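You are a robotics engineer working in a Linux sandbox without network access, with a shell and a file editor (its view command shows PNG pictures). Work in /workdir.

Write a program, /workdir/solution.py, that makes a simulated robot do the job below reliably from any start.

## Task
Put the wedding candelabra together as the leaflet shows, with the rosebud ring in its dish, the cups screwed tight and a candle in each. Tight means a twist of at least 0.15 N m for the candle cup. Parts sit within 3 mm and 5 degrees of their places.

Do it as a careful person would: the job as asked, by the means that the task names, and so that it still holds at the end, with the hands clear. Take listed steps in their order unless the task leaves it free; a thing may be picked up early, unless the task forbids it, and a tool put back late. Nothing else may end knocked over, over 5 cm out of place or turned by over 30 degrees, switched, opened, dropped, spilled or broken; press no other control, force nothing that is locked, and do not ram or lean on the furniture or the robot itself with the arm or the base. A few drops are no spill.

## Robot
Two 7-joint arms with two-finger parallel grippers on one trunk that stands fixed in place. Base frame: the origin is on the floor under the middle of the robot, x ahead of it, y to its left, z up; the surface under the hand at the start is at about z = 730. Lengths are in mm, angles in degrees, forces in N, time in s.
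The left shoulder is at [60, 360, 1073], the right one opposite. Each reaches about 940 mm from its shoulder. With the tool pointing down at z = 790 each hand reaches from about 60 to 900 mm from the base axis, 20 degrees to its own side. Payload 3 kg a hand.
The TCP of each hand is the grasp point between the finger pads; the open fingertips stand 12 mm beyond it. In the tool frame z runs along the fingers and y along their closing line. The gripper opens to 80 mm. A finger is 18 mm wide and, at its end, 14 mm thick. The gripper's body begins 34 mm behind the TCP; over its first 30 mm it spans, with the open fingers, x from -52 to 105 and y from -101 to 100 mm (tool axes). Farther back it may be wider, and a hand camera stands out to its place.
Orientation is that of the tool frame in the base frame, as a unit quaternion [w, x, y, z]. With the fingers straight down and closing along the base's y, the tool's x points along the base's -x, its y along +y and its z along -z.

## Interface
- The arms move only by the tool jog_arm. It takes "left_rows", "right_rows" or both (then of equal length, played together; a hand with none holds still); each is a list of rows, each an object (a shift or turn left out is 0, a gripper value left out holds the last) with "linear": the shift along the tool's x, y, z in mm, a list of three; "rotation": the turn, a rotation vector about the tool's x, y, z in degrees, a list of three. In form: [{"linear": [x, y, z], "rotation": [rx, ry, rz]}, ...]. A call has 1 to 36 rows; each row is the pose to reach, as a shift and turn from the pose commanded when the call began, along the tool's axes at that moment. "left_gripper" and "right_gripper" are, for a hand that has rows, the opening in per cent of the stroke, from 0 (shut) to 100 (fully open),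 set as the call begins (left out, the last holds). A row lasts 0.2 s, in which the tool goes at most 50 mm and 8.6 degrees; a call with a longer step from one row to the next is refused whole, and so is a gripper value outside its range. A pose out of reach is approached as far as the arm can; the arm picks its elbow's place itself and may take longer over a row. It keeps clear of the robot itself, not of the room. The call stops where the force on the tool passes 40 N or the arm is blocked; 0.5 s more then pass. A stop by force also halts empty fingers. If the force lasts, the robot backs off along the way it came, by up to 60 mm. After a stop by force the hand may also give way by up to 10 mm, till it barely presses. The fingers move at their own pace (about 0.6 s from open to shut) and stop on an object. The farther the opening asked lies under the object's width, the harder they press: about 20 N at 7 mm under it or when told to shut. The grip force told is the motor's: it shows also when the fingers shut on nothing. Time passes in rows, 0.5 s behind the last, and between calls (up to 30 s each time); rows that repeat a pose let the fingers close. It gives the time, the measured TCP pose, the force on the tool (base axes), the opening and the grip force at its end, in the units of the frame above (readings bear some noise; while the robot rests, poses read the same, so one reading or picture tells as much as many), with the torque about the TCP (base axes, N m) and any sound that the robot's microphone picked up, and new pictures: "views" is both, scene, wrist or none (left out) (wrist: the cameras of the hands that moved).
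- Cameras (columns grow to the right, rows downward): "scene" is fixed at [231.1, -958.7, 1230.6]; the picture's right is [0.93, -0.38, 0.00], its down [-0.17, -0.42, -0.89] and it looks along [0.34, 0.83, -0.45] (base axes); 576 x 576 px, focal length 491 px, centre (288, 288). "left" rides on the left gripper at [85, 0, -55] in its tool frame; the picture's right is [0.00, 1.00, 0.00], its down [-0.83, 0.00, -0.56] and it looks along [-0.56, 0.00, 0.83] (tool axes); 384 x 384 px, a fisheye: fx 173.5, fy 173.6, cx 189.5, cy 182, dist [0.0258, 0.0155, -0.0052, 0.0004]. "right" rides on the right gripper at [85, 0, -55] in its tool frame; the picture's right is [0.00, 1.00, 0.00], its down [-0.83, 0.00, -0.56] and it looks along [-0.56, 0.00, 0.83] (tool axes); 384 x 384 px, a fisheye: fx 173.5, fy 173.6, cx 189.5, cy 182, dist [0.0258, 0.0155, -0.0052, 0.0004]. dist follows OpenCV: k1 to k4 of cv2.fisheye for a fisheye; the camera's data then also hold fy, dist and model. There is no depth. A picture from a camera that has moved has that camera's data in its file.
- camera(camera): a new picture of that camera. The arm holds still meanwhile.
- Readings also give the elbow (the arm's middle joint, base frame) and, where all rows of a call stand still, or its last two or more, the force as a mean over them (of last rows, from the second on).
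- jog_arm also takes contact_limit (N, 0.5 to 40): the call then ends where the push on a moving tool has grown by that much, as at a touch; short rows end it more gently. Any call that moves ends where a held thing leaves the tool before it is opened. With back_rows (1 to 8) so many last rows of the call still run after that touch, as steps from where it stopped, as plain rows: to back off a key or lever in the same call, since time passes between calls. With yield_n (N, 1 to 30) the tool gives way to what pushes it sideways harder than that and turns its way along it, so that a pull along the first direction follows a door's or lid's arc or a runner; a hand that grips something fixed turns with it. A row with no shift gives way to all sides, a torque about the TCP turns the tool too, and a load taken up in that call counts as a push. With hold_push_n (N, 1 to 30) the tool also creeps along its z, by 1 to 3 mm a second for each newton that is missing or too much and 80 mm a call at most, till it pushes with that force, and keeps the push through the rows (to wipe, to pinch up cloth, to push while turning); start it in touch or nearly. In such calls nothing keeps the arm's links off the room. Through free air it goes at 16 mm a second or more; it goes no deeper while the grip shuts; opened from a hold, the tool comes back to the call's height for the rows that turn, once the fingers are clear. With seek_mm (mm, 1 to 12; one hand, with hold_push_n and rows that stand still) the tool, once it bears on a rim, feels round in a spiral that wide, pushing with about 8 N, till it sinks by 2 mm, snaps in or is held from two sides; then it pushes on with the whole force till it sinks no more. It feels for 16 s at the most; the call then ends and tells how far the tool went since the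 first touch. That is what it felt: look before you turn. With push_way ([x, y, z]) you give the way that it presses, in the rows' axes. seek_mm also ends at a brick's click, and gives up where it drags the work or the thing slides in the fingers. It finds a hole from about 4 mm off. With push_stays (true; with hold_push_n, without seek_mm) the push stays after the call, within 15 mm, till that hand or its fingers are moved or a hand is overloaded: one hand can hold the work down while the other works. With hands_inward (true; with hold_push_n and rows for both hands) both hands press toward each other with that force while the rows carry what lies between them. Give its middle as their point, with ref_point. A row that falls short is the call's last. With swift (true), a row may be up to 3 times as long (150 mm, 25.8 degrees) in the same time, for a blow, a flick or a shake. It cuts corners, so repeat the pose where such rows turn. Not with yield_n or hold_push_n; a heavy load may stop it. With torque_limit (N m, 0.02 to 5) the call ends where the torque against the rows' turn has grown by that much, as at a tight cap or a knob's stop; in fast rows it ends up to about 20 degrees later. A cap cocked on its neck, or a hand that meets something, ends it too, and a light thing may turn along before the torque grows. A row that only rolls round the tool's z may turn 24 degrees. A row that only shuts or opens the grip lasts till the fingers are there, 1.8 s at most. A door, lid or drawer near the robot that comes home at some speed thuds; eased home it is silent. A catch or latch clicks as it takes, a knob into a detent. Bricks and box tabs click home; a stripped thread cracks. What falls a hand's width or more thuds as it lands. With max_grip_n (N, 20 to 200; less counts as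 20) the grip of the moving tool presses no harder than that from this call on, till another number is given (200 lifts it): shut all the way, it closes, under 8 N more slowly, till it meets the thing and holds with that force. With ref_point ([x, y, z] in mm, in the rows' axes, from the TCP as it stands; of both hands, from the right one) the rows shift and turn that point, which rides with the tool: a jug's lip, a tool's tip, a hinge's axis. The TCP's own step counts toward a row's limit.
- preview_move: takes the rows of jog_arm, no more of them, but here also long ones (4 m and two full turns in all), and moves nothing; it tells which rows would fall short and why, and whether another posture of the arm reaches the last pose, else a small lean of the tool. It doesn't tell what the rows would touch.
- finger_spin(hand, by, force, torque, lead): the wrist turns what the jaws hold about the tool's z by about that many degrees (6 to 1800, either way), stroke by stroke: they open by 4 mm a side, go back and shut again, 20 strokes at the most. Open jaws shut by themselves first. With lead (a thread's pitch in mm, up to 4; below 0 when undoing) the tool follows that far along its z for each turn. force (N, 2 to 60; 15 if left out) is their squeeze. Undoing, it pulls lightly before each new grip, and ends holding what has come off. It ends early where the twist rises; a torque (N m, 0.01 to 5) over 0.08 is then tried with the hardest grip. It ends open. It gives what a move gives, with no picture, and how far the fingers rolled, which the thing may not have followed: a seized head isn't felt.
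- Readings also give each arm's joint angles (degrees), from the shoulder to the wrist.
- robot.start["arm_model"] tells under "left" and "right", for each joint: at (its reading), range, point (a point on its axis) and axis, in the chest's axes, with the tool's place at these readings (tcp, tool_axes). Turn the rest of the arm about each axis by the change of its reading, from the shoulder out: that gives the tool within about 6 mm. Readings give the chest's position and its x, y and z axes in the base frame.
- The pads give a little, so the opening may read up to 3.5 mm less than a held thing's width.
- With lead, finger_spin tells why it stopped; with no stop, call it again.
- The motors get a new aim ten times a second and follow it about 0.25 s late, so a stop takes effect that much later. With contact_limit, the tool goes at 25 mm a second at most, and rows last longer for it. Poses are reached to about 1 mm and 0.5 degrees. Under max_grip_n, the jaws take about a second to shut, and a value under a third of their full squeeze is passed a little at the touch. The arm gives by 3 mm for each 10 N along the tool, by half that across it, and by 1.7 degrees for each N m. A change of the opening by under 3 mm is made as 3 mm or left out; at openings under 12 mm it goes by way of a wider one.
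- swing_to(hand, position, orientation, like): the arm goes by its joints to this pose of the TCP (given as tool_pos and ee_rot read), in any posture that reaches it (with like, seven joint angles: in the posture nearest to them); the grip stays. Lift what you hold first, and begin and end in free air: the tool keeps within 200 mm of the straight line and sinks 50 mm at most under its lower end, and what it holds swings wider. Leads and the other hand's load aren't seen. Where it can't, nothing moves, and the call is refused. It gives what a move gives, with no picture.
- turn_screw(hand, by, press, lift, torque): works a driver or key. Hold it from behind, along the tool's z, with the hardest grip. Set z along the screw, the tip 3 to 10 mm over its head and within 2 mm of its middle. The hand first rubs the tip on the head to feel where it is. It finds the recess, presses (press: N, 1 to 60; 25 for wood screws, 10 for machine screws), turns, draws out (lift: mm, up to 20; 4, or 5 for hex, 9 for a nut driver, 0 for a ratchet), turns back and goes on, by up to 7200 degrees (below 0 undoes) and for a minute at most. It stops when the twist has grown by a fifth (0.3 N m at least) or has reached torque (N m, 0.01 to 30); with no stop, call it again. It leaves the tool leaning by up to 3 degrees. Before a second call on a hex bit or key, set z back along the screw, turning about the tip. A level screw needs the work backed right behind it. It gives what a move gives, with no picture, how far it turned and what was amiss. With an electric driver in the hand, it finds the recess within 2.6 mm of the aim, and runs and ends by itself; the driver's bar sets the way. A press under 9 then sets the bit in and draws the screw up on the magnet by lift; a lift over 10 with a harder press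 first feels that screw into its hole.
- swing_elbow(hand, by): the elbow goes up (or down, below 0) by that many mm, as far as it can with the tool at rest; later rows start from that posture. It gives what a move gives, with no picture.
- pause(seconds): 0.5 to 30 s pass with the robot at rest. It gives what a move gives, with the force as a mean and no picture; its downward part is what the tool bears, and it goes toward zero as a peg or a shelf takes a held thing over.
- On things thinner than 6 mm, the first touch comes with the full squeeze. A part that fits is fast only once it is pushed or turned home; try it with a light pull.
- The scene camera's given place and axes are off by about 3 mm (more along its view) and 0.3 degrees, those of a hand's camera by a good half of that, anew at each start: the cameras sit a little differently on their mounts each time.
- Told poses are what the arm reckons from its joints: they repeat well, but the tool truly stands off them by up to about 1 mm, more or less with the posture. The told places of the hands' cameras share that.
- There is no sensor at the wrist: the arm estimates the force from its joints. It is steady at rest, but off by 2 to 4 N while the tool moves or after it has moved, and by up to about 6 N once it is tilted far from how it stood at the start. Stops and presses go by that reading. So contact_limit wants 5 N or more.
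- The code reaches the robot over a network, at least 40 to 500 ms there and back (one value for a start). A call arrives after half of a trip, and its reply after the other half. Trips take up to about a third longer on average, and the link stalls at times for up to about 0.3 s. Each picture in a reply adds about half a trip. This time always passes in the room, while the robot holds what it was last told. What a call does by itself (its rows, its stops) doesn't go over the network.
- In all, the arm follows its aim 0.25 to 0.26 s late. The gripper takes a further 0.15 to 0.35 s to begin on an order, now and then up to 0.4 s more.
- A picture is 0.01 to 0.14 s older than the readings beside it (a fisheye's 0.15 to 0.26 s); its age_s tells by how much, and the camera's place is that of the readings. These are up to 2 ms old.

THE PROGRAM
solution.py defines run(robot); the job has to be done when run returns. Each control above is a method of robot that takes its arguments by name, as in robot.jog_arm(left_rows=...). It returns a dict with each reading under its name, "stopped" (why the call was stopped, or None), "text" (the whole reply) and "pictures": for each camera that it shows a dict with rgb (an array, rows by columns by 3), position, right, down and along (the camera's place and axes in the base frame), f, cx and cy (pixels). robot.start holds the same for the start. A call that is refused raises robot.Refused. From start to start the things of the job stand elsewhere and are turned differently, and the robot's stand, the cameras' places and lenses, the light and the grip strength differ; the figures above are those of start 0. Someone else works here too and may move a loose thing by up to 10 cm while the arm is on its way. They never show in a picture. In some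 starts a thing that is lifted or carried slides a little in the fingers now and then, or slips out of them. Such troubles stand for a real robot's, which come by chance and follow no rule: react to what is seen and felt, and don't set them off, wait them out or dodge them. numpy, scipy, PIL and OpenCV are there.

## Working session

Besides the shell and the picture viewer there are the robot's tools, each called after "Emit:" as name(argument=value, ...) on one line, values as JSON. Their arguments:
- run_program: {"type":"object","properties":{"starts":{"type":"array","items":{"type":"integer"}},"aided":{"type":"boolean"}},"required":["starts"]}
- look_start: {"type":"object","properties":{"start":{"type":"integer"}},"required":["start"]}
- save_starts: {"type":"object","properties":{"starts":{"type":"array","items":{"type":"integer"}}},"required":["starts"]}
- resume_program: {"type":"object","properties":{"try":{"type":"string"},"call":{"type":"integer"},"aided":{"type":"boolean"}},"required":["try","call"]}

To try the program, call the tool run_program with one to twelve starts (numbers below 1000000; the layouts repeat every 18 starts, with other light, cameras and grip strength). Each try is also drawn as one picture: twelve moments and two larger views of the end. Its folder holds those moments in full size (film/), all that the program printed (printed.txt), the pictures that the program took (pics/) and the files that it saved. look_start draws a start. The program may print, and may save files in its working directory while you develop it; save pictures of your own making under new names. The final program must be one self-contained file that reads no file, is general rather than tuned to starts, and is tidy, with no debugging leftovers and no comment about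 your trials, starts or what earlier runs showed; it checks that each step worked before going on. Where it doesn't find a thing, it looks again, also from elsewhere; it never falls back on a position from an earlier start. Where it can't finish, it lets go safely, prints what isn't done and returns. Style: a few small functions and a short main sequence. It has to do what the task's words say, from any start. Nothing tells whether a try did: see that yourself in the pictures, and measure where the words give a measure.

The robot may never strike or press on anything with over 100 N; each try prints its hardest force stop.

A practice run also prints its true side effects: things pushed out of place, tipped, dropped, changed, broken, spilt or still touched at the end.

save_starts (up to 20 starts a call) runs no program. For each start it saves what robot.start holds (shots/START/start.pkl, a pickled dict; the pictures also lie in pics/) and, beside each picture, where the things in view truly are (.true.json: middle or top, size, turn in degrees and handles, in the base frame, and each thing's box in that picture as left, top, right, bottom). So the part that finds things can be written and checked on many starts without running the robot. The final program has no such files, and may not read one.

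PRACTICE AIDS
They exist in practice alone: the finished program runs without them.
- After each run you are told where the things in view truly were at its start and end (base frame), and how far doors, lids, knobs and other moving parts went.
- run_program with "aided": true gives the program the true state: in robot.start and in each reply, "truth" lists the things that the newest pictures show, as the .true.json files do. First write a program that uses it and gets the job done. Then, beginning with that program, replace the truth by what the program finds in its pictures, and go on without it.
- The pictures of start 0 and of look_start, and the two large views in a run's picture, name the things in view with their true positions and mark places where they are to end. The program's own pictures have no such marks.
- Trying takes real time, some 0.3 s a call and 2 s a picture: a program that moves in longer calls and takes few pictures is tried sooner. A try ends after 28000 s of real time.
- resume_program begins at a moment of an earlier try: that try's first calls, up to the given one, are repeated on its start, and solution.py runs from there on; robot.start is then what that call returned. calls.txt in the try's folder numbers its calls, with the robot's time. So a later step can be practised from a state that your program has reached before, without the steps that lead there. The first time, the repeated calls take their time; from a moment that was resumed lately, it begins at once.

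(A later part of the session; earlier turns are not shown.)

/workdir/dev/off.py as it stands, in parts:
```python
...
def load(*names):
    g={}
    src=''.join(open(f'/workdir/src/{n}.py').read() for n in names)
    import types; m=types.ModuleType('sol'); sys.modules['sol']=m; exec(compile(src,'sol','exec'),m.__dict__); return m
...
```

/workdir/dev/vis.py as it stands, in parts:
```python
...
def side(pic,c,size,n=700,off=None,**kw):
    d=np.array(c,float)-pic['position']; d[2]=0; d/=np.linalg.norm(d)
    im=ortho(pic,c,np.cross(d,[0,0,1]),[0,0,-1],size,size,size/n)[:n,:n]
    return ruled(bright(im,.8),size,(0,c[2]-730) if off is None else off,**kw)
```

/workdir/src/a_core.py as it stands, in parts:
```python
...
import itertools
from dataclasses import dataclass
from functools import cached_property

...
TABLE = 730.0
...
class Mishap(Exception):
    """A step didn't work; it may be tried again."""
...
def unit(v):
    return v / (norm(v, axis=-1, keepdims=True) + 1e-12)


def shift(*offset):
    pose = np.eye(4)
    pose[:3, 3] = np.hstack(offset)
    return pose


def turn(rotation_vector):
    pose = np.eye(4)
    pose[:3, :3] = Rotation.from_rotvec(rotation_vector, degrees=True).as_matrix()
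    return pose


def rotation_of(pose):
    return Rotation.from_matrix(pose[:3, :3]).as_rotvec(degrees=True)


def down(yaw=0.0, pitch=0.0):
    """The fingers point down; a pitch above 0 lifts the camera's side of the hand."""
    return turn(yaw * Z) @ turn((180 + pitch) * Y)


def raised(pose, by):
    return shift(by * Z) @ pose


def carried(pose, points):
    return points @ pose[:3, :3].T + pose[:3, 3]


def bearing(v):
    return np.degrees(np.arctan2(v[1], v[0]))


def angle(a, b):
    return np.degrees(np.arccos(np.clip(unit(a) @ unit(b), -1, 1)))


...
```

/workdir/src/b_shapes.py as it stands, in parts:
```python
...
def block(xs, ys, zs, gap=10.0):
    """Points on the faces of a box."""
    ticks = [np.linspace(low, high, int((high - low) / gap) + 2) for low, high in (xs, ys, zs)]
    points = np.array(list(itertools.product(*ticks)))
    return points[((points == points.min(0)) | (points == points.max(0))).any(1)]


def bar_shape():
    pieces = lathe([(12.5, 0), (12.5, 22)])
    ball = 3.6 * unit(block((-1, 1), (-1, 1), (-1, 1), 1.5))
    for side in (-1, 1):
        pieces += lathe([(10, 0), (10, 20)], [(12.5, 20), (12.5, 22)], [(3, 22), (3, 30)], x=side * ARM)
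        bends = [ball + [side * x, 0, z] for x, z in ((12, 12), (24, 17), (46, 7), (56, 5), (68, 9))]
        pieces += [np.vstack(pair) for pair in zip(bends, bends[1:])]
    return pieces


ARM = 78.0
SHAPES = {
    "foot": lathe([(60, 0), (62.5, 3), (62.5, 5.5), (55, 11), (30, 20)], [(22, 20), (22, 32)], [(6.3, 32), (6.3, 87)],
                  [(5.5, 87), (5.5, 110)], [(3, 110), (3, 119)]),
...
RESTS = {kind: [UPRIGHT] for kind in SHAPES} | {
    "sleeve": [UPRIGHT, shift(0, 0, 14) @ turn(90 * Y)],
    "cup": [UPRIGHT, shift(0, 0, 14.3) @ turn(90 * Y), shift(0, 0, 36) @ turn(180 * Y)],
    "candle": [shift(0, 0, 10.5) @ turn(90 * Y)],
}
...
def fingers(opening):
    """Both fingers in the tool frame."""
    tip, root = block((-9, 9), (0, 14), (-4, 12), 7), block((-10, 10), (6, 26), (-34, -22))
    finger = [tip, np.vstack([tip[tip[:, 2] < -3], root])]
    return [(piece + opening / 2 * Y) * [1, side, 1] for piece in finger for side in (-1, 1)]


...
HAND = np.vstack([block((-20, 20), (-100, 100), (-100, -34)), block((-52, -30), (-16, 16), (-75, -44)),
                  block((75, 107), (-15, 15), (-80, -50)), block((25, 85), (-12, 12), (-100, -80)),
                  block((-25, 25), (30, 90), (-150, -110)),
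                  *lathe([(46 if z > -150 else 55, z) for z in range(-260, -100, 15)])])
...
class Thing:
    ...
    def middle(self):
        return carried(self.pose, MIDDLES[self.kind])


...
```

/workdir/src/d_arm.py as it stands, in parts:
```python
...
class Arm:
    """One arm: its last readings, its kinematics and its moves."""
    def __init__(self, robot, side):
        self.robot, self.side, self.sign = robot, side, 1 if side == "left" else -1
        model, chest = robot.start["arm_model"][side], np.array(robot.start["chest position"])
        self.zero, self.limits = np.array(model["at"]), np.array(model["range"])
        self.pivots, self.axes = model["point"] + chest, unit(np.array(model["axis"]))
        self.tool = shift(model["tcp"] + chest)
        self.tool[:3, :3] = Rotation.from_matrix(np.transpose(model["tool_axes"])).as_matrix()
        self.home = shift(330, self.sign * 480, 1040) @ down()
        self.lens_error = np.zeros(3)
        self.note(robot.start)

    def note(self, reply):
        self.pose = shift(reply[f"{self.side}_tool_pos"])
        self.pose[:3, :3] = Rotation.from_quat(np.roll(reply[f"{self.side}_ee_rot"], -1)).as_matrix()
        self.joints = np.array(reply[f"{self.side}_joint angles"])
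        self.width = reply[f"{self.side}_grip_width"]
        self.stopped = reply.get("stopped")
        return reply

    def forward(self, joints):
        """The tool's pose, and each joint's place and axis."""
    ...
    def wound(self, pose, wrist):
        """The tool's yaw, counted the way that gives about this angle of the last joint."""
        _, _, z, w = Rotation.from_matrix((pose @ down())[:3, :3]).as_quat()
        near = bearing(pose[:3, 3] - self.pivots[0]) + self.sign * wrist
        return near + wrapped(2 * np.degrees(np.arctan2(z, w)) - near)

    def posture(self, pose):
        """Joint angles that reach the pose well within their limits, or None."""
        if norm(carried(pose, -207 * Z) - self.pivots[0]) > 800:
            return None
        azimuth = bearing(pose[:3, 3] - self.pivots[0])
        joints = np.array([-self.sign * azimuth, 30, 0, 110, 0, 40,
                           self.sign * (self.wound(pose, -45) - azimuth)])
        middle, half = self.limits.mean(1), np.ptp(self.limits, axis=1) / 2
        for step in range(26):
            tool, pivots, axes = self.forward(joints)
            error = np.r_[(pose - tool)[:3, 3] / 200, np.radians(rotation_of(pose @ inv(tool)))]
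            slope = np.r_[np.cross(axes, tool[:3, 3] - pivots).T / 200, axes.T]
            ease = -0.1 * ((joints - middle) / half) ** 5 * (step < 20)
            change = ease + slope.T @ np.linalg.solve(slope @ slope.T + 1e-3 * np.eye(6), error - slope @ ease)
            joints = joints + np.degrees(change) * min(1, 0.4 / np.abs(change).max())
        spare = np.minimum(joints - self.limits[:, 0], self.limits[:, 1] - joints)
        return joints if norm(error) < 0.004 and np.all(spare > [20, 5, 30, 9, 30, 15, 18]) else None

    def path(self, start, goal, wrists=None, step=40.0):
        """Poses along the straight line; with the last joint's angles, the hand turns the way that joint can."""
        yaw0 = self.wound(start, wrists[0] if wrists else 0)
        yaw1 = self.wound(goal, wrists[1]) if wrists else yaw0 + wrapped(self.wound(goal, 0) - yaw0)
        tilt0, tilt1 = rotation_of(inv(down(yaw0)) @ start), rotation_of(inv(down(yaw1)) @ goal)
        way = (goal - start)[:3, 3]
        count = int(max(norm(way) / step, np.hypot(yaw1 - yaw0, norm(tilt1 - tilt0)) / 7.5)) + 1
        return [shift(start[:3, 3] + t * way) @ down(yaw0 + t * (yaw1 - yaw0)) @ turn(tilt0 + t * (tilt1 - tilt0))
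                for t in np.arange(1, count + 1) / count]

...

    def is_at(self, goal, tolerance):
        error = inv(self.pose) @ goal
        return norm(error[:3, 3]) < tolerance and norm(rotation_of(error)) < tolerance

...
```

View /workdir/tmp/a.png

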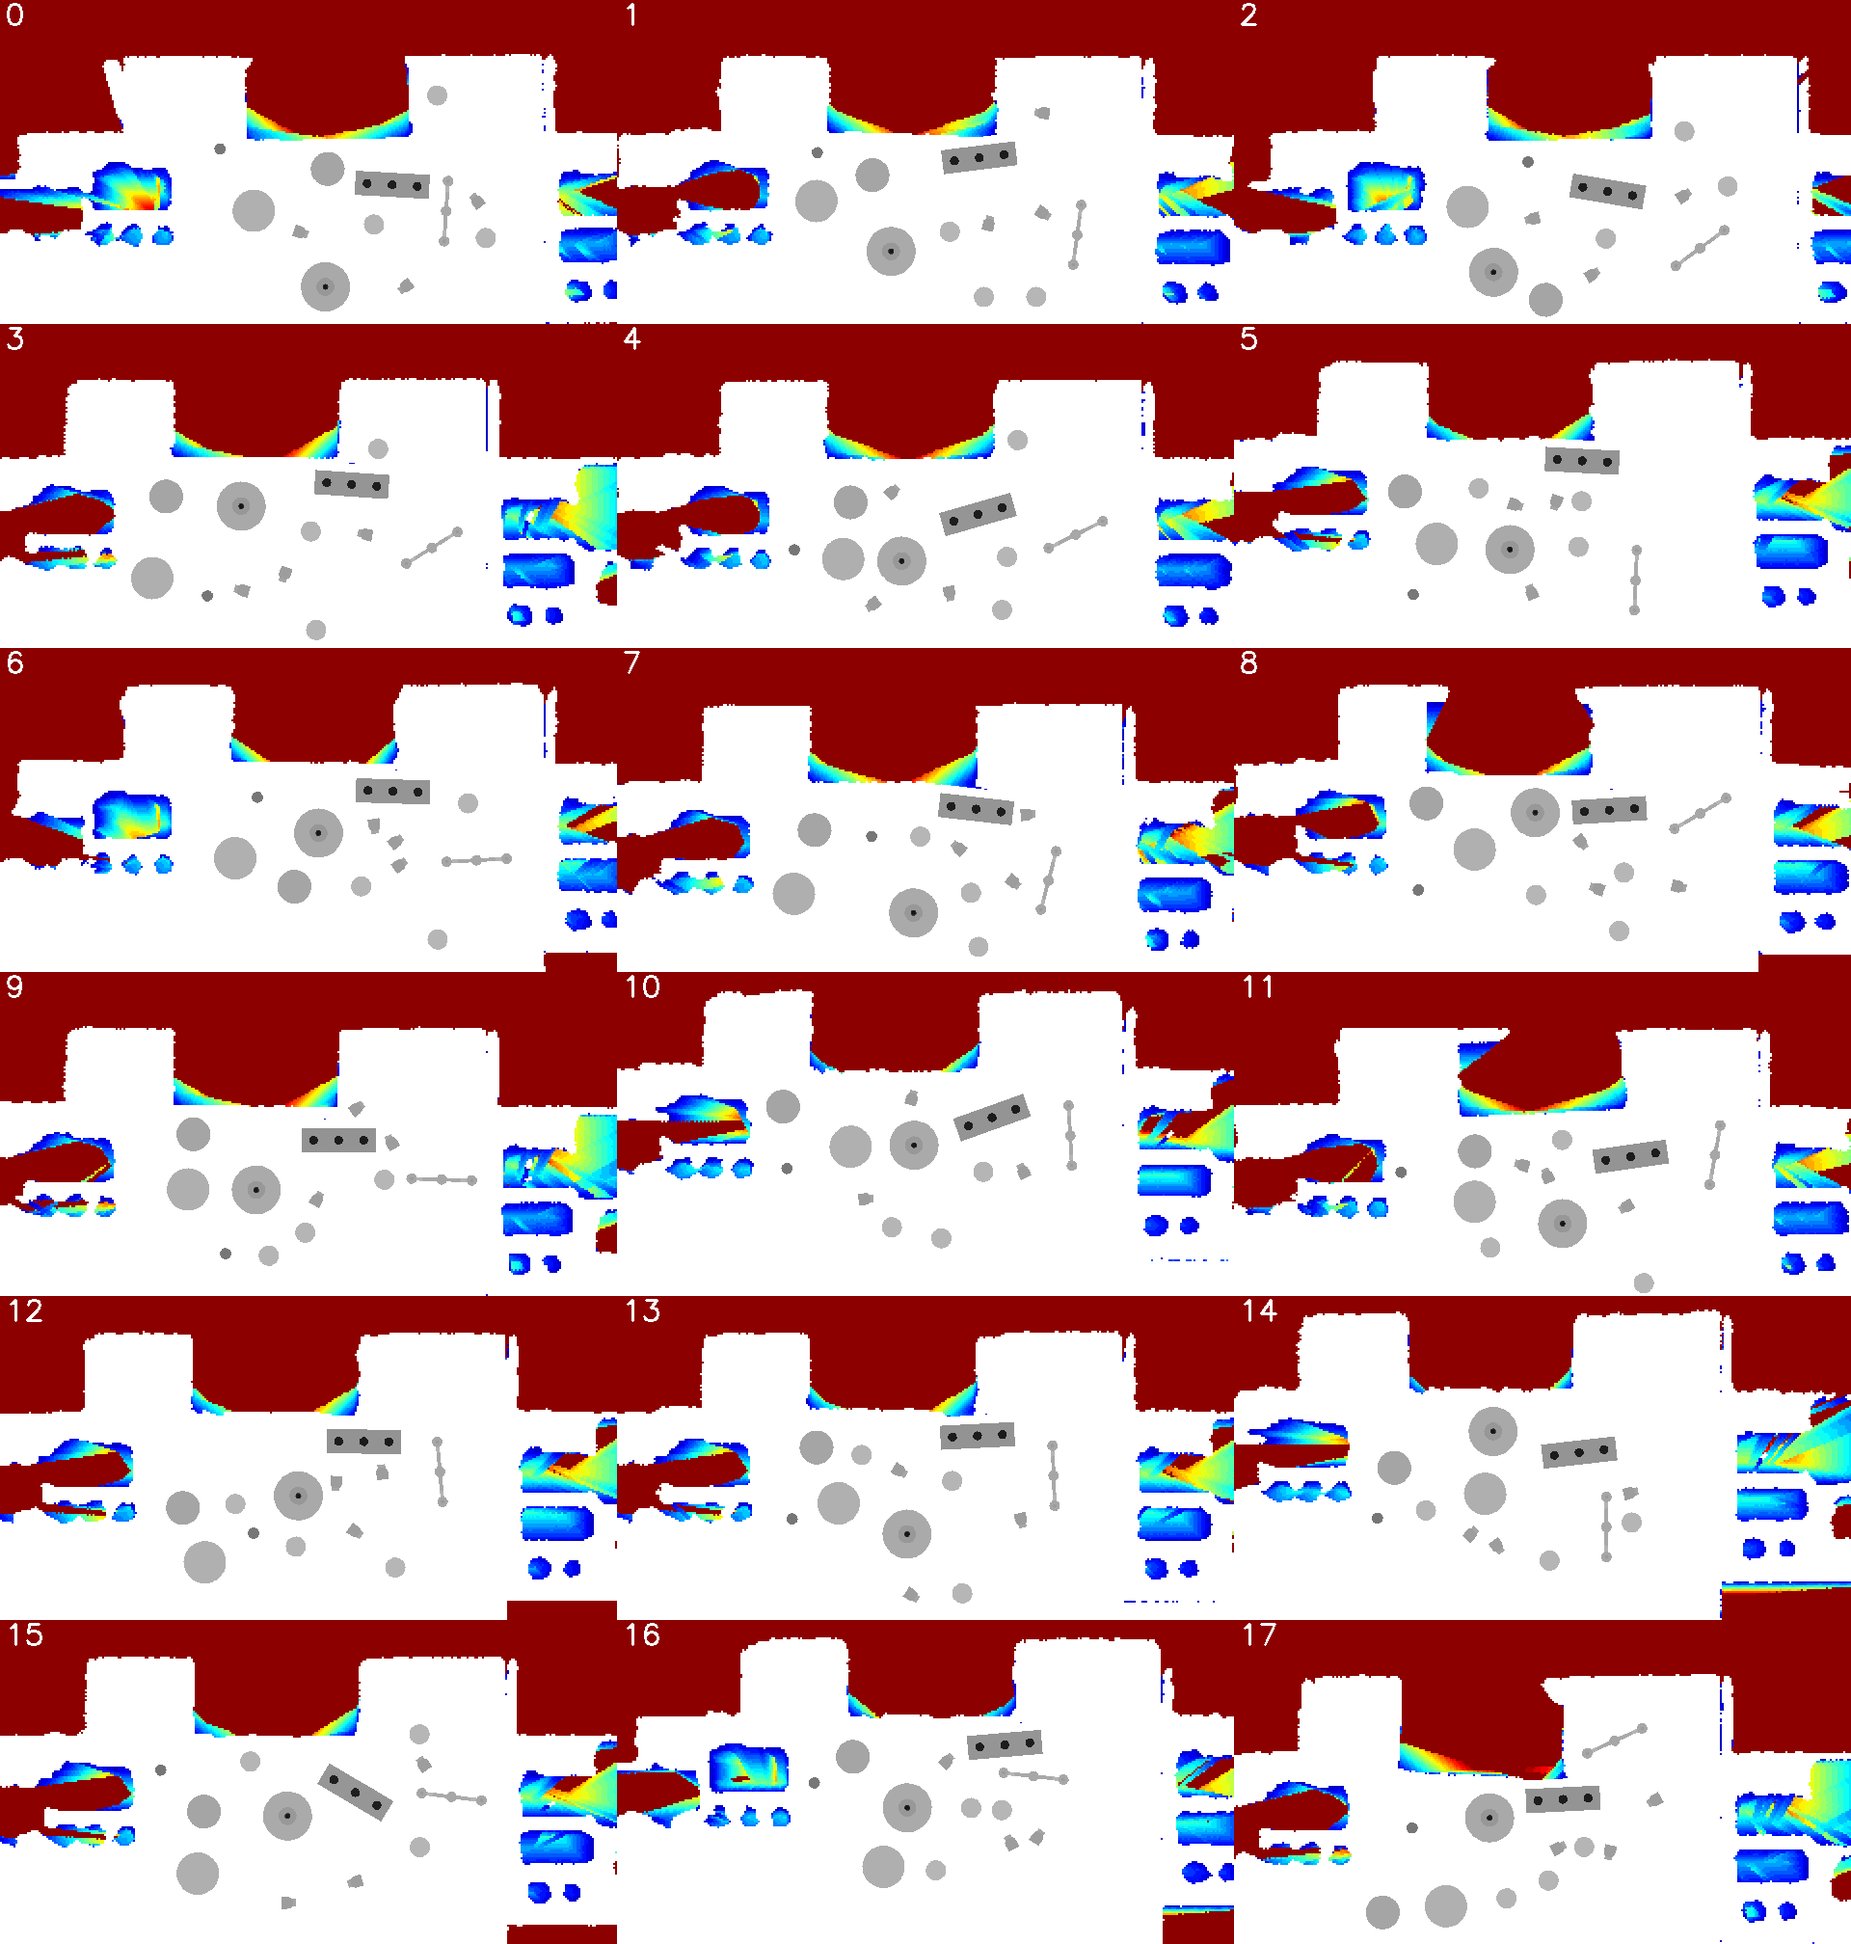

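```bash
cd /workdir; cat > src/f_plan.py <<'E'

# ---------------------------------------------------------------- choosing grips

@dataclass
class Hold:
    """How a kind of part is held and where it goes."""
    height: float        # of the TCP over the part's base
    widths: tuple        # the least and most that the grip reads on it
    loose: float         # the opening on the way in and out
    pitches: tuple       # of the hand, in the part's frame
    seat: float          # the height of its base in the candelabra
    squeeze: float = 0   # the opening asked to hold it
    aside: float = 30    # how far to the side it must be for the camera to see past it


ROUND = range(0, 360, 15)
SIDEWAYS = (90, 75, 62, -90, -75, -60, -45)
HOLDS = {
    "foot": Hold(104, (8, 13.5), 34, (0, 15, 30), 0),
    "dish": Hold(19, (66, 75), 54, (42, 50), 32, squeeze=80, aside=170),
    "ring": Hold(32.5, (13.3, 20), 0, (42,), 35, squeeze=40, aside=150),
    "sleeve": Hold(52, (23.5, 28), 44, (0, 15, 30, 62, -45), 35),
    "bar": Hold(17, (23.5, 27), 44, (0, 12, 25), 89),
    "pan": Hold(6, (46.5, 51), 64, (0, 15, 30, 45), 111),
    "cup": Hold(25, (26.5, 30), 44, (0, 20, 135, -135) + SIDEWAYS, 116.5, aside=80),
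    "candle": Hold(87, (18, 22), 38, (0, 15, 30) + SIDEWAYS, 128),
}
GRIP_YAWS = {"foot": (0, 90, 180, 270), "bar": (0, 30, -30, 180, 150, -150)}
SEAT_TURNS = {"foot": (0, 90, 180, 270), "bar": (0, 180)}


@dataclass
class Plan:
    cost: float
    thing: Thing = None
    arm: Arm = None
    grip: np.ndarray = None   # the tool's pose in the part's frame
    goal: np.ndarray = None   # the part's pose at the end


def grips(thing):
    """The tool poses, in the part's frame, that come from above, close level and spare the table."""
    hold = HOLDS[thing.kind]
    for yaw, pitch in itertools.product(GRIP_YAWS.get(thing.kind, ROUND), hold.pitches):
        pose = thing.pose @ shift(hold.height * Z) @ down(yaw, pitch)
        if abs(pose[2, 1]) < 0.05 and pose[2, 2] < -0.6:
            lowest = carried(pose, np.vstack(fingers(hold.loose)))[:, 2].min()
            yield inv(thing.pose) @ raised(pose, max(0, TABLE + 2.2 - lowest))


def effort(arm, pose, opening, skyline):
    """How awkward this pose is for the arm: infinite where it is out of reach or touches something."""
    if pose[2, 2] > 0.1 or abs(pose[2, 1]) > 0.1:
        return np.inf
    rooms = [skyline.room(carried(pose, points)) for points in (np.vstack(fingers(opening)), HAND)]
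    joints = arm.posture(pose) if rooms[0] and rooms[1] > 2 else None
    if joints is None:
        return np.inf
    rooms.append(skyline.room(arm.forearm(joints)))
    if rooms[2] < 6:
        return np.inf
    strain = np.sum(((joints - arm.limits.mean(1)) / np.ptp(arm.limits, axis=1) * 2) ** 6)
    return np.sum([20, 100, 100] / np.array(rooms)) + 10 * strain + 0.1 * angle(pose[:3, 2], -Z)


def best_plan(table, arms, things, goals):
    """The easiest way to bring one of these things to one of the goals, which are (pose, cost) pairs."""
    best = Plan(np.inf)
    for thing in things:
        opening = HOLDS[thing.kind].loose
        here, there = table.skyline(thing), table.skyline(thing, goals[0][0])
        picks = [(effort(arm, thing.pose @ grip, opening, here), arm, grip) for grip in grips(thing) for arm in arms]
        efforts = {}
        for cost, arm, grip in sorted(picks, key=lambda pick: pick[0]):
            for goal, extra in goals if cost < best.cost - 11 else ():
                key = (arm, *np.round(goal @ grip, 1).ravel())
                if key not in efforts:
                    efforts[key] = effort(arm, goal @ grip, opening, there)
                if cost + efforts[key] + extra < best.cost:
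                    best = Plan(cost + efforts[key] + extra, thing, arm, grip, goal)
    return best


def turned(kind, seat):
    """The poses in which a part fits its seat."""
    return [(seat @ turn(yaw * Z), 0) for yaw in SEAT_TURNS.get(kind, ROUND)]


def plan_aside(table, arms, things, seat):
    """The easiest way to lay one of these things down in the open, so that it can go to its seat from there."""
    best = Plan(np.inf)
    for thing in things:
        others = table.without(thing)
        goals = []
        for spot, rest, yaw in itertools.product(others.free_spots()[:2], RESTS[thing.kind][:2], range(0, 360, 45)):
            staged = Thing(thing.kind, spot @ turn(yaw * Z) @ rest)
            goals.append((staged.pose, best_plan(others, arms, [staged], turned(thing.kind, seat)).cost))
        best = min(best, best_plan(table, arms, [thing], goals), key=lambda plan: plan.cost)
    return best
E
python3 - <<'E'
p='/workdir/src/d_arm.py'; s=open(p).read()
s=s.replace('''        self.lens_error = np.zeros(3)
''','''        self.lens_error, self.postures = np.zeros(3), {}
''')
s=s.replace('''        """Joint angles that reach the pose well within their limits, or None."""
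        if norm(''','''        """Joint angles that reach the pose well within their limits, or None."""
        key = tuple(np.round(pose, 2).ravel())
        if key not in self.postures:
            self.postures[key] = self.solve(pose)
        return self.postures[key]

    def solve(self, pose):
        if norm(''')
s=s.replace('''    def path(self''','''    def forearm(self, joints):
        """Points on the skin of the forearm and the wrist."""
        _, pivots, _ = self.forward(joints)
        return (np.linspace(pivots[3], pivots[5], 12)[:, None] + 58 * BALL).reshape(-1, 3)

    def path(self''')
open(p,'w').write(s)
p='/workdir/src/b_shapes.py'; s=open(p).read()
s=s.replace('''    ball = 3.6 * unit(block((-1, 1), (-1, 1), (-1, 1), 1.5))
''','').replace('[ball + [','[3.6 * BALL + [').replace('ARM = 78.0\n','ARM = 78.0\nBALL = unit(block((-1, 1), (-1, 1), (-1, 1), 1.5))\n')
open(p,'w').write(s)
E
cat > tmp/t11.py <<'E'
import sys; sys.path.insert(0,'dev')
from off import *
m=load('a_core','b_shapes','c_view','d_arm','e_table','f_plan')
class R: start=pickle.load(open('shots/0/start.pkl','rb'))
A=[m.Arm(R,s) for s in ('left','right')]
a=A[1]; print(a.pivots,a.limits)
for pitch in (90,62,-45,-60):
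  print('pitch',pitch)
  for x in (380,420,460,500,540):
    row=[]
    for y in (-240,-120,0,120,240):
        row.append(''.join('#' if a.posture(m.shift(x,y,872)@m.down(yaw,pitch)) is not None else '.' for yaw in range(-180,180,15)))
    print(x,*row)
E
python3 tmp/t11.py
```

```text
[[  60.1 -359.9 1072.9]
 [  60.1 -359.9 1072.9]
 [ -92.2 -339.7 1349. ]
 [ -20.8 -349.8 1389.1]
 [ 345.8 -400.2 1257.7]
 [ 345.8 -400.2 1257.7]
 [ 433.1 -412.1 1150.7]] [[-164.  164.]
 [ -99.   99.]
 [-164.  164.]
 [   6.  174.]
 [-164.  164.]
 [ -33.  179.]
 [-209.  119.]]
pitch 90
380 .....##################. ......################## .......################# #......######......##### ##......####.........###
420 .....##################. ......################## .......########.######## #......######......##### ##.....####...........##
460 .....##################. ......################## ......#######....####### #......#####........#### #......####...........##
500 .....##################. .....##################. ......######......###### #......####.........#### #......###............##
540 ....##################.. .....#######....#######. ......######......###### #.....#####.........#### #......###............##
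pitch 62
380 ......################.. ......################## #......################# ##.....################# ##......#####........###
420 .....##################. ......################## #.....################## ##.....#######....###### ##.....#####.........###
460 .....##################. ......################## #.....################## #......######.....###### ##.....####..........###
500 .....##################. .....################### #.....################## #......#####.......##### ##.....####..........###
540 ....###################. .....################### ......#######....####### #.....######.......##### ##.....###............##
pitch -45
380 ####..............###### #####............####### #####.............###### ######.......#....###### ##...........##...######
420 ####............######## ####.............####### #####.............###### #####........#....###### #...........####.#######
460 ###.............######## ####.............####### #####.......#.....###### #####.......##....###### ............####.#######
500 ###.............######## ####.............####### #####.......#....####### ##..........##...####### ...........############.
540 ###.............######## ####.......#.....####### ####........#....####### #...........##...####### ...........###########..
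pitch -60
380 ####..............###### #####.............###### #####..............##### #####........#.....##### #.............#....#####
420 ####............######## #####.............###### #####.............###### ###..........#.....##### .............#....######
460 ####............######## ####.............####### #####.......#.....###### #.................###### .............#....#####.
500 ###.............######## ####.............####### ####........#.....###### ..................###### .............#....#####.
540 ###.............######## ####.......#.....####### #...........#....####### ............#.....###### .............#...#####..
```

```bash
cd /workdir; python3 - <<'E'
p='/workdir/src/e_table.py'; s=open(p).read()
a=s.index('class Table:'); b=s.index('    def map_others')
s=s[:a]+'''@dataclass
class Table:
    """What is known of the loose parts, of the candelabra and of whatever else stands about."""
    loose: list
    mounted: list
    others: np.ndarray

    def things(self, kind=None):
        return [thing for thing in self.loose + self.mounted if kind in (None, thing.kind)]

    def pieces(self):
        return [piece for thing in self.things() for piece in thing.pieces()]

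    def without(self, thing):
        return Table([other for other in self.loose if other is not thing],
                     [other for other in self.mounted if other is not thing], self.others)

    def skyline(self, seat=None):
        """With a seat, the column that a part goes over on its way there is left out."""
        pieces = [p for p in self.pieces() if seat is None or norm(p[:, :2] - seat[:2, 3], axis=1).max() > 19]
        return Skyline(np.maximum(self.others, stamped(pieces)))

    def free_spots(self):
        """Places in the open that both arms reach, the best first."""
        room = ndimage.distance_transform_edt(np.maximum(self.others, stamped(self.pieces())) == 0) * CELL
        spots = np.array(list(itertools.product(range(410, 661, 25), range(-275, 276, 25))))
        merit = np.minimum(room[tuple(np.int32((spots - CORNER) / CELL).T)], 150) - 0.2 * norm(spots - [410, 0], axis=1)
        return [shift(spot, TABLE) for spot in spots[np.argsort(-merit)]]

'''+s[b:]
s=s.replace('stamped([piece for thing in self.things() for piece in thing.pieces()])','stamped(self.pieces())')
open(p,'w').write(s)
p='/workdir/src/f_plan.py'; s=open(p).read()
s=s.replace('''        here, there = table.skyline(thing), table.skyline(thing, goals[0][0])
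''','''        here, there = table.without(thing).skyline(), table.without(thing).skyline(goals[0][0])
''')
s=s.replace('''GRIP_YAWS = {"foot": (0, 90, 180, 270), "bar": (0, 30, -30, 180, 150, -150)}
SEAT_TURNS = {"foot": (0, 90, 180, 270), "bar": (0, 180)}
''','''BAR_YAWS = (0, 30, -30, 180, 150, -150)
''').replace('GRIP_YAWS.get(thing.kind, ROUND)','BAR_YAWS if thing.kind == "bar" else ROUND').replace('SEAT_TURNS.get(kind, ROUND)','((0, 180) if kind == "bar" else ROUND)')
s=s.replace("others.free_spots()[:2]","others.free_spots()[:1]")
open(p,'w').write(s)
E
cat > tmp/t12.py <<'E'
import sys; sys.path.insert(0,'dev')
from off import *
m=load('a_core','b_shapes','c_view','d_arm','e_table','f_plan')
out={**pickle.load(open('tmp/d0.pkl','rb')),**pickle.load(open('tmp/d1.pkl','rb'))}
class R: start=pickle.load(open('shots/0/start.pkl','rb'))
A=[m.Arm(R,s) for s in ('left','right')]
STEPS=[(k,0) for k in ('dish','ring','sleeve','bar')]+[(k,x) for k in ('pan','cup','candle') for x in (0,-78,78)]
def pitch(g): return int(round(np.degrees(np.arctan2(g[2,0],-g[2,2]))))
for s in map(int,sys.argv[2:]):
  for th in map(int,sys.argv[1].split(',')):
    t0=time.time(); tb=m.Table([m.Thing(k,p) for k,p,sc,t in out[s]],[],np.load('tmp/others%d.npy'%s))
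    f=tb.things('foot')[0]; spot=tb.without(f).free_spots()[0]
    p=m.best_plan(tb,A,[f],m.turned('foot',spot)); row=['%d,%d'%tuple(spot[:2,3]),'%.0f'%p.cost]
    tb.loose.remove(f); f.pose=spot@m.turn(th*m.Z); tb.mounted.append(f)
    for k,x in STEPS:
        seat=f.pose@m.shift(x,0,m.HOLDS[k].seat); T=[t for t in tb.loose if t.kind==k]
        p=m.best_plan(tb,A,T,m.turned(k,seat)); tag=''
        if p.cost==np.inf: p=m.plan_aside(tb,A,T,seat); tag='*'
        if p.cost==np.inf: row.append('FAIL:%s%s'%(k,T[0].middle()[:2].round())); th_=T[0]
        else: row.append('%s%s%d:%.0f'%(tag,p.arm.side[0],pitch(p.grip),p.cost)); th_=p.thing
        tb.loose.remove(th_); th_.pose=seat; tb.mounted.append(th_)
    print(s,th,' '.join(row),'%.0fs'%(time.time()-t0),flush=True)
E
export OMP_NUM_THREADS=1 OPENBLAS_NUM_THREADS=1; python3 tmp/t12.py 60 0 1 2 3 4 5 6 7 8 > tmp/o0.txt & python3 tmp/t12.py 60 9 10 11 12 13 14 15 16 17 > tmp/o1.txt; wait; cat tmp/o0.txt tmp/o1.txt
```

```text
0 60 410,0 22 l50:38 r42:47 l0:24 r0:23 r0:23 r0:24 FAIL:pan[ 931. -385.] r75:37 r75:39 l75:40 r0:22 r0:23 r0:22 13s
1 60 410,0 22 l50:38 l42:43 l0:23 r0:23 r0:23 l0:22 l0:24 r-75:37 l75:37 FAIL:cup[ 886. -354.] r0:22 r0:27 r0:26 13s
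2 60 410,150 22 l50:38 l42:43 l30:33 r0:23 r0:22 r0:23 r0:24 l75:37 r90:37 r-75:38 r0:22 r0:22 r0:22 11s
3 60 410,-250 22 l50:39 l42:44 l0:24 r0:26 l0:22 l0:23 r15:41 r75:37 r75:37 r90:49 r0:26 r30:32 r0:24 12s
4 60 410,-25 22 l50:38 l42:43 l0:25 r0:23 l0:23 r0:24 r45:35 l75:42 l62:54 FAIL:cup[452.  86.] r0:22 l0:23 r0:22 13s
5 60 410,125 22 l50:38 l42:43 r0:23 r0:23 r0:22 l0:24 r0:26 l75:37 r-90:46 l90:58 r0:23 r0:26 r-45:33 8s
6 60 410,100 22 l50:38 l42:43 l0:25 r0:22 r0:22 r0:23 r0:26 r-75:43 r-75:41 r-90:50 r0:22 r0:23 r0:26 8s
7 60 410,0 22 l50:38 l42:43 l0:23 r0:23 l0:23 l0:23 r0:22 r-75:37 r75:49 *r135:75 r0:22 r0:23 r30:28 10s
8 60 410,100 22 l50:38 l42:47 l0:25 r0:22 r0:22 r0:23 l0:24 r-75:37 r75:38 FAIL:cup[ 674. -152.] r0:22 r0:22 r0:22 11s
9 60 410,-200 22 l50:39 l42:45 l0:24 r0:25 l0:22 l0:23 r0:23 r75:38 r75:50 FAIL:cup[ 826. -177.] r0:25 l15:31 r0:23 16s
10 60 410,175 22 l50:39 l42:44 l0:25 r0:22 r0:22 r0:22 r0:23 l75:37 r90:36 r-45:48 r0:22 r0:22 r0:22 12s
11 60 410,-100 22 l50:38 l42:43 l30:41 r0:24 l0:23 l0:23 r0:26 r75:40 l90:36 r75:49 r0:23 r0:26 r0:22 10s
12 60 410,-125 22 l50:38 l42:43 l0:23 r0:24 l0:22 l0:22 l0:23 r75:41 l75:39 r-90:46 r0:24 r0:27 r0:23 11s
13 60 435,150 22 l50:38 l42:43 l0:24 r0:22 r0:22 l0:24 l0:24 r-75:37 l75:38 l90:49 r0:22 r0:23 r0:26 9s
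14 60 410,225 27 l50:39 l42:43 l0:27 r0:25 r0:22 r0:22 l0:25 r-75:38 l75:37 r75:63 r0:22 r0:22 r0:22 10s
15 60 610,0 22 l50:38 l42:43 l0:23 r0:22 r0:22 r15:31 l45:48 r75:38 r75:41 l-45:48 r0:22 r0:22 r0:22 8s
16 60 410,-200 22 r50:38 l42:44 l15:26 r0:30 l0:22 r15:29 r0:23 r75:39 r75:42 r75:38 r15:30 r-45:34 r30:32 7s
17 60 410,-225 22 l50:39 l42:43 l0:23 r12:29 l0:22 l0:23 l0:26 r75:37 r75:38 l75:41 r0:25 r-45:34 l-45:34 10s
```

```bash
cd /workdir; cat > tmp/t13.py <<'E'
import sys; sys.path.insert(0,'dev')
from off import *
m=load('a_core','b_shapes','c_view','d_arm','e_table','f_plan')
out={**pickle.load(open('tmp/d0.pkl','rb')),**pickle.load(open('tmp/d1.pkl','rb'))}
class R: start=pickle.load(open('shots/0/start.pkl','rb'))
A=[m.Arm(R,s) for s in ('left','right')]; a=A[1]
s=0; tb=m.Table([m.Thing(k,p) for k,p,sc,t in out[s] if k not in('bar','ring')],[],np.load('tmp/others%d.npy'%s))
t=max(tb.things('pan'),key=lambda t:t.pose[0,3]); sk=tb.without(t).skyline()
for pitch in (20,25,30,35,40,45,50):
    row=[]
    for yaw in range(-190,-110,10):
        P=m.shift(t.pose[:3,3]+[0,0,17])@m.down(yaw,pitch); q=a.posture(P)
        row.append('%d:%d/%d/%s'%(yaw,sk.room(m.carried(P,np.vstack(m.fingers(64)))),sk.room(m.carried(P,m.HAND)),'-' if q is None else sk.room(a.forearm(q))))
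    print(pitch,*row)
P=m.shift(t.pose[:3,3]+[0,0,17])@m.down(-150,40); q=a.posture(P); print(q, a.forward(q)[1] if q is not None else None)
for s,xy in ((1,(886,-354)),(8,(674,-152)),(9,(826,-177)),(10,(853,-16)),(16,(812,-108)),(7,(770,-335))):
    t=min([m.Thing(k,p) for k,p,sc,t in out[s] if k=='cup'],key=lambda t:np.hypot(*(t.middle()[:2]-xy))); print(s,t.middle(),m.bearing(t.pose[:3,2]))
E
python3 tmp/t13.py
```

```text
20 -190:12/0/- -180:12/0/- -170:12/0/- -160:12/0/- -150:20/0/- -140:20/0/- -130:20/2/- -120:20/0/-
25 -190:12/0/- -180:12/0/- -170:12/0/- -160:12/0/- -150:20/0/- -140:20/0/- -130:20/6/- -120:20/0/-
30 -190:6/0/12 -180:12/0/12 -170:12/0/- -160:20/0/- -150:20/0/- -140:20/0/- -130:20/6/- -120:20/6/-
35 -190:6/0/2 -180:12/0/6 -170:12/0/- -160:20/0/- -150:20/0/- -140:20/0/- -130:20/6/- -120:20/12/-
40 -190:6/0/0 -180:12/0/6 -170:12/0/- -160:20/0/- -150:20/0/- -140:20/0/- -130:20/12/- -120:20/12/-
45 -190:6/0/0 -180:12/0/2 -170:12/0/2 -160:20/0/- -150:20/0/- -140:20/2/- -130:20/12/- -120:20/20/-
50 -190:6/0/0 -180:12/0/0 -170:12/0/6 -160:20/0/- -150:20/0/- -140:20/6/- -130:20/12/- -120:20/20/-
None None
1 [ 886.   -353.82  744.25] -96.1170326680025
8 [ 674.22 -152.19  744.33] 38.73066382818848
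9 [ 825.74 -177.12  744.5 ] 127.19029369441449
10 [852.69 -16.47 744.11] 165.01611962900108
16 [ 813.46 -107.55  744.43] 135.90364865438318
7 [ 746.71 -317.13  744.24] 95.23213203458441
```

```bash
cd /workdir; cat > src/f_plan.py <<'E'

# ---------------------------------------------------------------- choosing grips and ways

ROUND = range(0, 360, 15)
SIDEWAYS = (90, 75, 62, -90, -75, -60, -45)


@dataclass
class Hold:
    """A way to hold a part; the hand's angles count in the part's own frame."""
    kind: str
    height: float        # of the TCP over the part's base
    widths: tuple        # the least and the most that the grip reads on it
    loose: float         # the opening on the way in
    pitches: tuple
    yaws: tuple = ROUND
    rolls: tuple = (0,)
    squeeze: float = 0   # the opening asked to hold it


HOLDS = [
    Hold("foot", 104, (8, 13.5), 34, (0, 15, 30)),
    Hold("dish", 19, (66, 75), 54, (42, 50), squeeze=80),
    Hold("ring", 32.5, (13.3, 20), 0, (42,), squeeze=40),
    Hold("sleeve", 52, (23.5, 28), 44, (0, 15, 30, 62, -45)),
    Hold("bar", 17, (23.5, 27), 44, (0, 12, 25), yaws=(0, 30, -30, 180, 150, -150)),
    Hold("pan", 6, (46.5, 51), 64, (0, 15, 30, 45)),
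    Hold("cup", 25, (26.5, 30), 44, (0, 20, 135, -135) + SIDEWAYS),
    Hold("cup", 18, (34, 38), 52, (90,), rolls=(90, -90)),
    Hold("candle", 87, (18, 22), 38, (0, 15, 30) + SIDEWAYS),
]


@dataclass
class Plan:
    cost: float
    thing: Thing = None
    arm: Arm = None
    hold: Hold = None
    grip: np.ndarray = None   # the tool's pose in the part's frame
    goal: np.ndarray = None   # the part's pose at the end


def grips(thing):
    """The holds and tool poses, in the part's frame, that come from above, close level and spare the table."""
    for hold in HOLDS:
        for yaw, pitch, roll in itertools.product(hold.yaws, hold.pitches, hold.rolls) if hold.kind == thing.kind else ():
            pose = thing.pose @ shift(hold.height * Z) @ down(yaw, pitch) @ turn(roll * Z)
            if abs(pose[2, 1]) < 0.05 and pose[2, 2] < -0.6:
                lowest = carried(pose, np.vstack(fingers(hold.loose)))[:, 2].min()
                yield hold, inv(thing.pose) @ raised(pose, max(0, TABLE + 2.2 - lowest))


def effort(arm, pose, opening, skyline):
    """How awkward this pose is for the arm: infinite where it is out of reach or touches something."""
    if pose[2, 2] > 0.1 or abs(pose[2, 1]) > 0.1:
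        return np.inf
    rooms = [skyline.room(carried(pose, points)) for points in (np.vstack(fingers(opening)), HAND)]
    joints = arm.posture(pose) if rooms[0] and rooms[1] > 2 else None
    if joints is None:
        return np.inf
    rooms.append(skyline.room(arm.forearm(joints)))
    if rooms[2] < 6:
        return np.inf
    strain = np.sum(((joints - arm.limits.mean(1)) / np.ptp(arm.limits, axis=1) * 2) ** 6)
    return np.sum([40, 200, 200] / np.array(rooms)) - 22 + 10 * strain + 0.1 * angle(pose[:3, 2], -Z)


def best_plan(table, arms, things, goals):
    """The easiest way to bring one of these things to one of the goals, which are (pose, cost) pairs."""
    best = Plan(np.inf)
    for thing in things:
        here, there = table.without(thing).skyline(), table.without(thing).skyline(goals[0][0])
        picks = [Plan(effort(arm, thing.pose @ grip, hold.loose, here), thing, arm, hold, grip)
                 for hold, grip in grips(thing) for arm in arms]
        efforts = {}
        for pick in sorted(picks, key=lambda plan: plan.cost):
            for goal, extra in goals if pick.cost < best.cost else ():
                key = (pick.arm, *np.round(goal @ pick.grip, 1).ravel())
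                if key not in efforts:
                    efforts[key] = effort(pick.arm, goal @ pick.grip, pick.hold.loose, there)
                if pick.cost + efforts[key] + extra < best.cost:
                    best = replace(pick, cost=pick.cost + efforts[key] + extra, goal=goal)
    return best


def turned(kind, seat):
    """The poses in which a part fits its seat."""
    return [(seat @ turn(yaw * Z), 0) for yaw in ((0, 180) if kind == "bar" else ROUND)]


def plan_aside(table, arms, things, seat):
    """The easiest way to lay one of these things down in the open, so that it can go to its seat from there."""
    best = Plan(np.inf)
    for thing in things:
        others = table.without(thing)
        spot, goals = others.free_spots()[0], []
        for rest, yaw in itertools.product(RESTS[thing.kind][:2], range(0, 360, 45)):
            staged = Thing(thing.kind, spot @ turn(yaw * Z) @ rest)
            goals.append((staged.pose, best_plan(others, arms, [staged], turned(thing.kind, seat)).cost))
        best = min(best, best_plan(table, arms, [thing], goals), key=lambda plan: plan.cost)
    return best


def plan_drag(table, arms, pan):
    """An arm and two poses between which one fingertip, set into the pan, draws it into the open."""
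    skyline, options = table.without(pan).skyline(), []
    for arm, yaw, pitch, side in itertools.product(arms, ROUND, (0, 32, 40), (-47, 47)):
        start = shift(pan.pose[:3, 3] + 20 * Z) @ down(yaw, pitch) @ shift(side * Y)
        cost = effort(arm, start, 80, skyline)
        for heading in (135, 180, -135) if cost < np.inf else ():
            pulls = [shift(length * turn(heading * Z)[:3, 0]) for length in (50, 100)]
            room = min(skyline.room(carried(pull, raised_points)) for pull in pulls for raised_points in [pan.pieces()[0] + 2 * Z])
            pulled = max(effort(arm, pull @ start, 80, skyline) for pull in pulls)
            options.append((cost + pulled + (200 / room if room else np.inf), arm, start, pulls[-1] @ start))
    return min(options, key=lambda option: option[0], default=(np.inf,))


def route(arm, goal, skyline, body):
    """The legs of the lowest way to the goal on which the body clears everything and the arm can follow."""
    joints = arm.posture(goal)
    ends = np.array([arm.coded(arm.pose, arm.joints[6]), arm.coded(goal, arm.joints[6] if joints is None else joints[6])])
    for margin, lift, upright, limit in itertools.product((20, 6), range(0, 300, 30), (False, True), (1e4, 720, 600)):
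        tops = ends.copy()
        tops[:, 2] = ends[:, 2].max() + lift
        inner = tops.copy()
        inner[:, 0] = np.minimum(inner[:, 0], limit)
        inner[:, 4:] *= not upright
        stops = [ends[0], tops[0], inner[0], inner[1], tops[1], ends[1]]
        legs = [between(a, b) if norm(a - b) > 0.01 else [] for a, b in zip(stops, stops[1:])]
        level = sum(legs[1:4], [])
        if (all(skyline.room(carried(pose, body)) >= margin for pose in level)
                and all(arm.posture(pose) is not None for pose in level[2:-1:3])):
            return [leg for leg in legs if leg]
    raise Mishap(f"the {arm.side} hand has no clear way")
E
python3 - <<'E'
p='/workdir/src/a_core.py'; s=open(p).read()
s=s.replace('import dataclass\n','import dataclass, replace\n')
s+='''

def between(start, end, step=40.0):
    """Poses a row apart from start to end, which are given as (x, y, z, yaw, the tilt as a rotation vector)."""
    count = int(max(norm((end - start)[:3]) / step, norm((end - start)[3:]) / 7.5)) + 1
    return [shift(c[:3]) @ down(c[3]) @ turn(c[4:]) for c in np.linspace(start, end, count + 1)[1:]]
'''
open(p,'w').write(s)
p='/workdir/src/d_arm.py'; s=open(p).read()
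a=s.index('    def path(self'); b=s.index('    def is_at')
s=s[:a]+'''    def coded(self, pose, wrist):
        """The pose as (x, y, z, yaw, tilt), with the yaw that the last joint reaches at about this angle."""
        yaw = self.wound(pose, wrist)
        return np.r_[pose[:3, 3], yaw, rotation_of(inv(down(yaw)) @ pose)]

    def jog(self, poses, opening=None, **options):
        """Runs through the poses and tells whether nothing stopped the hand."""
        if opening is not None:
            options[f"{self.side}_gripper"] = min(100.0, opening / 0.8)
        for first in range(0, len(poses), 36):
            steps = [inv(self.pose) @ pose for pose in poses[first:first + 36]]
            options[f"{self.side}_rows"] = [{"linear": step[:3, 3].tolist(), "rotation": rotation_of(step).tolist()}
                                            for step in steps]
            self.note(self.robot.jog_arm(**options))
            if self.stopped or not self.is_at(poses[:first + 36][-1], 8):
                return False
        return True

    def move(self, goal, step=20.0, **options):
        """Goes straight to a goal nearby."""
        return self.jog(between(self.coded(self.pose, self.joints[6]), self.coded(goal, self.joints[6]), step), **options)

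'''+s[b:]
s=s.replace('''        self.stopped = reply.get("stopped")
''','''        self.stopped, self.text = reply.get("stopped"), reply.get("text", "")
''')
open(p,'w').write(s)
E
sed -i 's/ for pull in pulls for raised_points in \[pan.pieces()\[0\] + 2 \* Z\])/ for pull in pulls)/; s/carried(pull, raised_points)/carried(pull, pan.pieces()[0] + 2 * Z)/' src/f_plan.py
python3 - <<'E'
p='/workdir/tmp/t12.py'; s=open(p).read()
s=s.replace("m.HOLDS[k].seat","dict(dish=32,ring=45,sleeve=35,bar=89,pan=111,cup=116.5,candle=128)[k]")
s=s.replace("row.append('FAIL:%s%s'%(k,T[0].middle()[:2].round()))","row.append('FAIL:%s%s %s'%(k,T[0].middle()[:2].round(),m.plan_drag(tb,A,T[0])[0] if k=='pan' else ''))")
s=s.replace("else: row.append(","elif p.cost>45 or tag: th_=p.thing; row.append(k+").replace("; th_=p.thing\n","\n        else: th_=p.thing\n")
open(p,'w').write(s)
E
export OMP_NUM_THREADS=1 OPENBLAS_NUM_THREADS=1; python3 tmp/t12.py 50,90,130 0 1 2 3 4 5 6 7 8 > tmp/o0.txt & python3 tmp/t12.py 50,90,130 9 10 11 12 13 14 15 16 17 > tmp/o1.txt; wait; cat tmp/o0.txt tmp/o1.txt
```

```text
0 50 410,0 0 FAIL:pan[ 931. -385.] 30.631133323530698 12s
0 90 410,0 0 FAIL:pan[ 931. -385.] 30.631133323530698 9s
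0 130 410,0 0 FAIL:pan[ 931. -385.] 30.631133323530698 8s
1 50 410,0 0 cup*r42:50 14s
1 90 410,0 0 cup*r42:49 9s
1 130 410,0 0 cup*r42:44 9s
2 50 410,150 0 9s
2 90 410,150 0 6s
2 130 410,150 0 6s
3 50 410,-250 0 11s
3 90 410,-250 0 7s
3 130 410,-250 0 7s
4 50 410,-25 0 cupl62:53 FAIL:cup[452.  86.]  14s
4 90 410,-25 0 cupr-45:53 FAIL:cup[452.  86.]  10s
4 130 410,-25 0 cup*l33:25 FAIL:cup[ 480. -114.]  17s
5 50 410,125 0 10s
5 90 410,125 0 cup*r50:23 10s
5 130 410,125 0 cup*r47:21 9s
6 50 410,100 0 9s
6 90 410,100 0 cup*r-90:28 9s
6 130 410,100 0 cup*r-90:24 9s
7 50 410,0 0 cup*r135:43 11s
7 90 410,0 0 cup*r135:43 6s
7 130 410,0 0 cup*r135:37 7s
8 50 410,100 0 cup*r46:32 14s
8 90 410,100 0 cup*r46:32 7s
8 130 410,100 0 cup*r46:27 7s
9 50 410,-200 0 cupr75:46 cup*r41:48 16s
9 90 410,-200 0 cupr75:45 cup*r41:48 11s
9 130 410,-200 0 cupr75:45 cup*r41:43 11s
10 50 410,175 0 10s
10 90 410,175 0 6s
10 130 410,175 0 cup*r45:17 10s
11 50 410,-100 0 sleevel30:49 9s
11 90 410,-100 0 sleevel30:49 5s
11 130 410,-100 0 sleevel30:49 5s
12 50 410,-125 0 10s
12 90 410,-125 0 6s
12 130 410,-125 0 6s
13 50 435,150 0 9s
13 90 435,150 0 cupl-90:65 5s
13 130 435,150 0 5s
14 50 410,225 5 cupr-75:45 10s
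14 90 410,225 5 cupr90:48 6s
14 130 410,225 5 cupr75:65 cupr-90:49 cup*r45:16 10s
15 50 610,0 0 8s
15 90 610,0 0 5s
15 130 610,0 0 cupl90:61 4s
16 50 410,-200 0 8s
16 90 410,-200 0 5s
16 130 410,-200 0 4s
17 50 410,-225 0 10s
17 90 410,-225 0 7s
17 130 410,-225 0 8s
```

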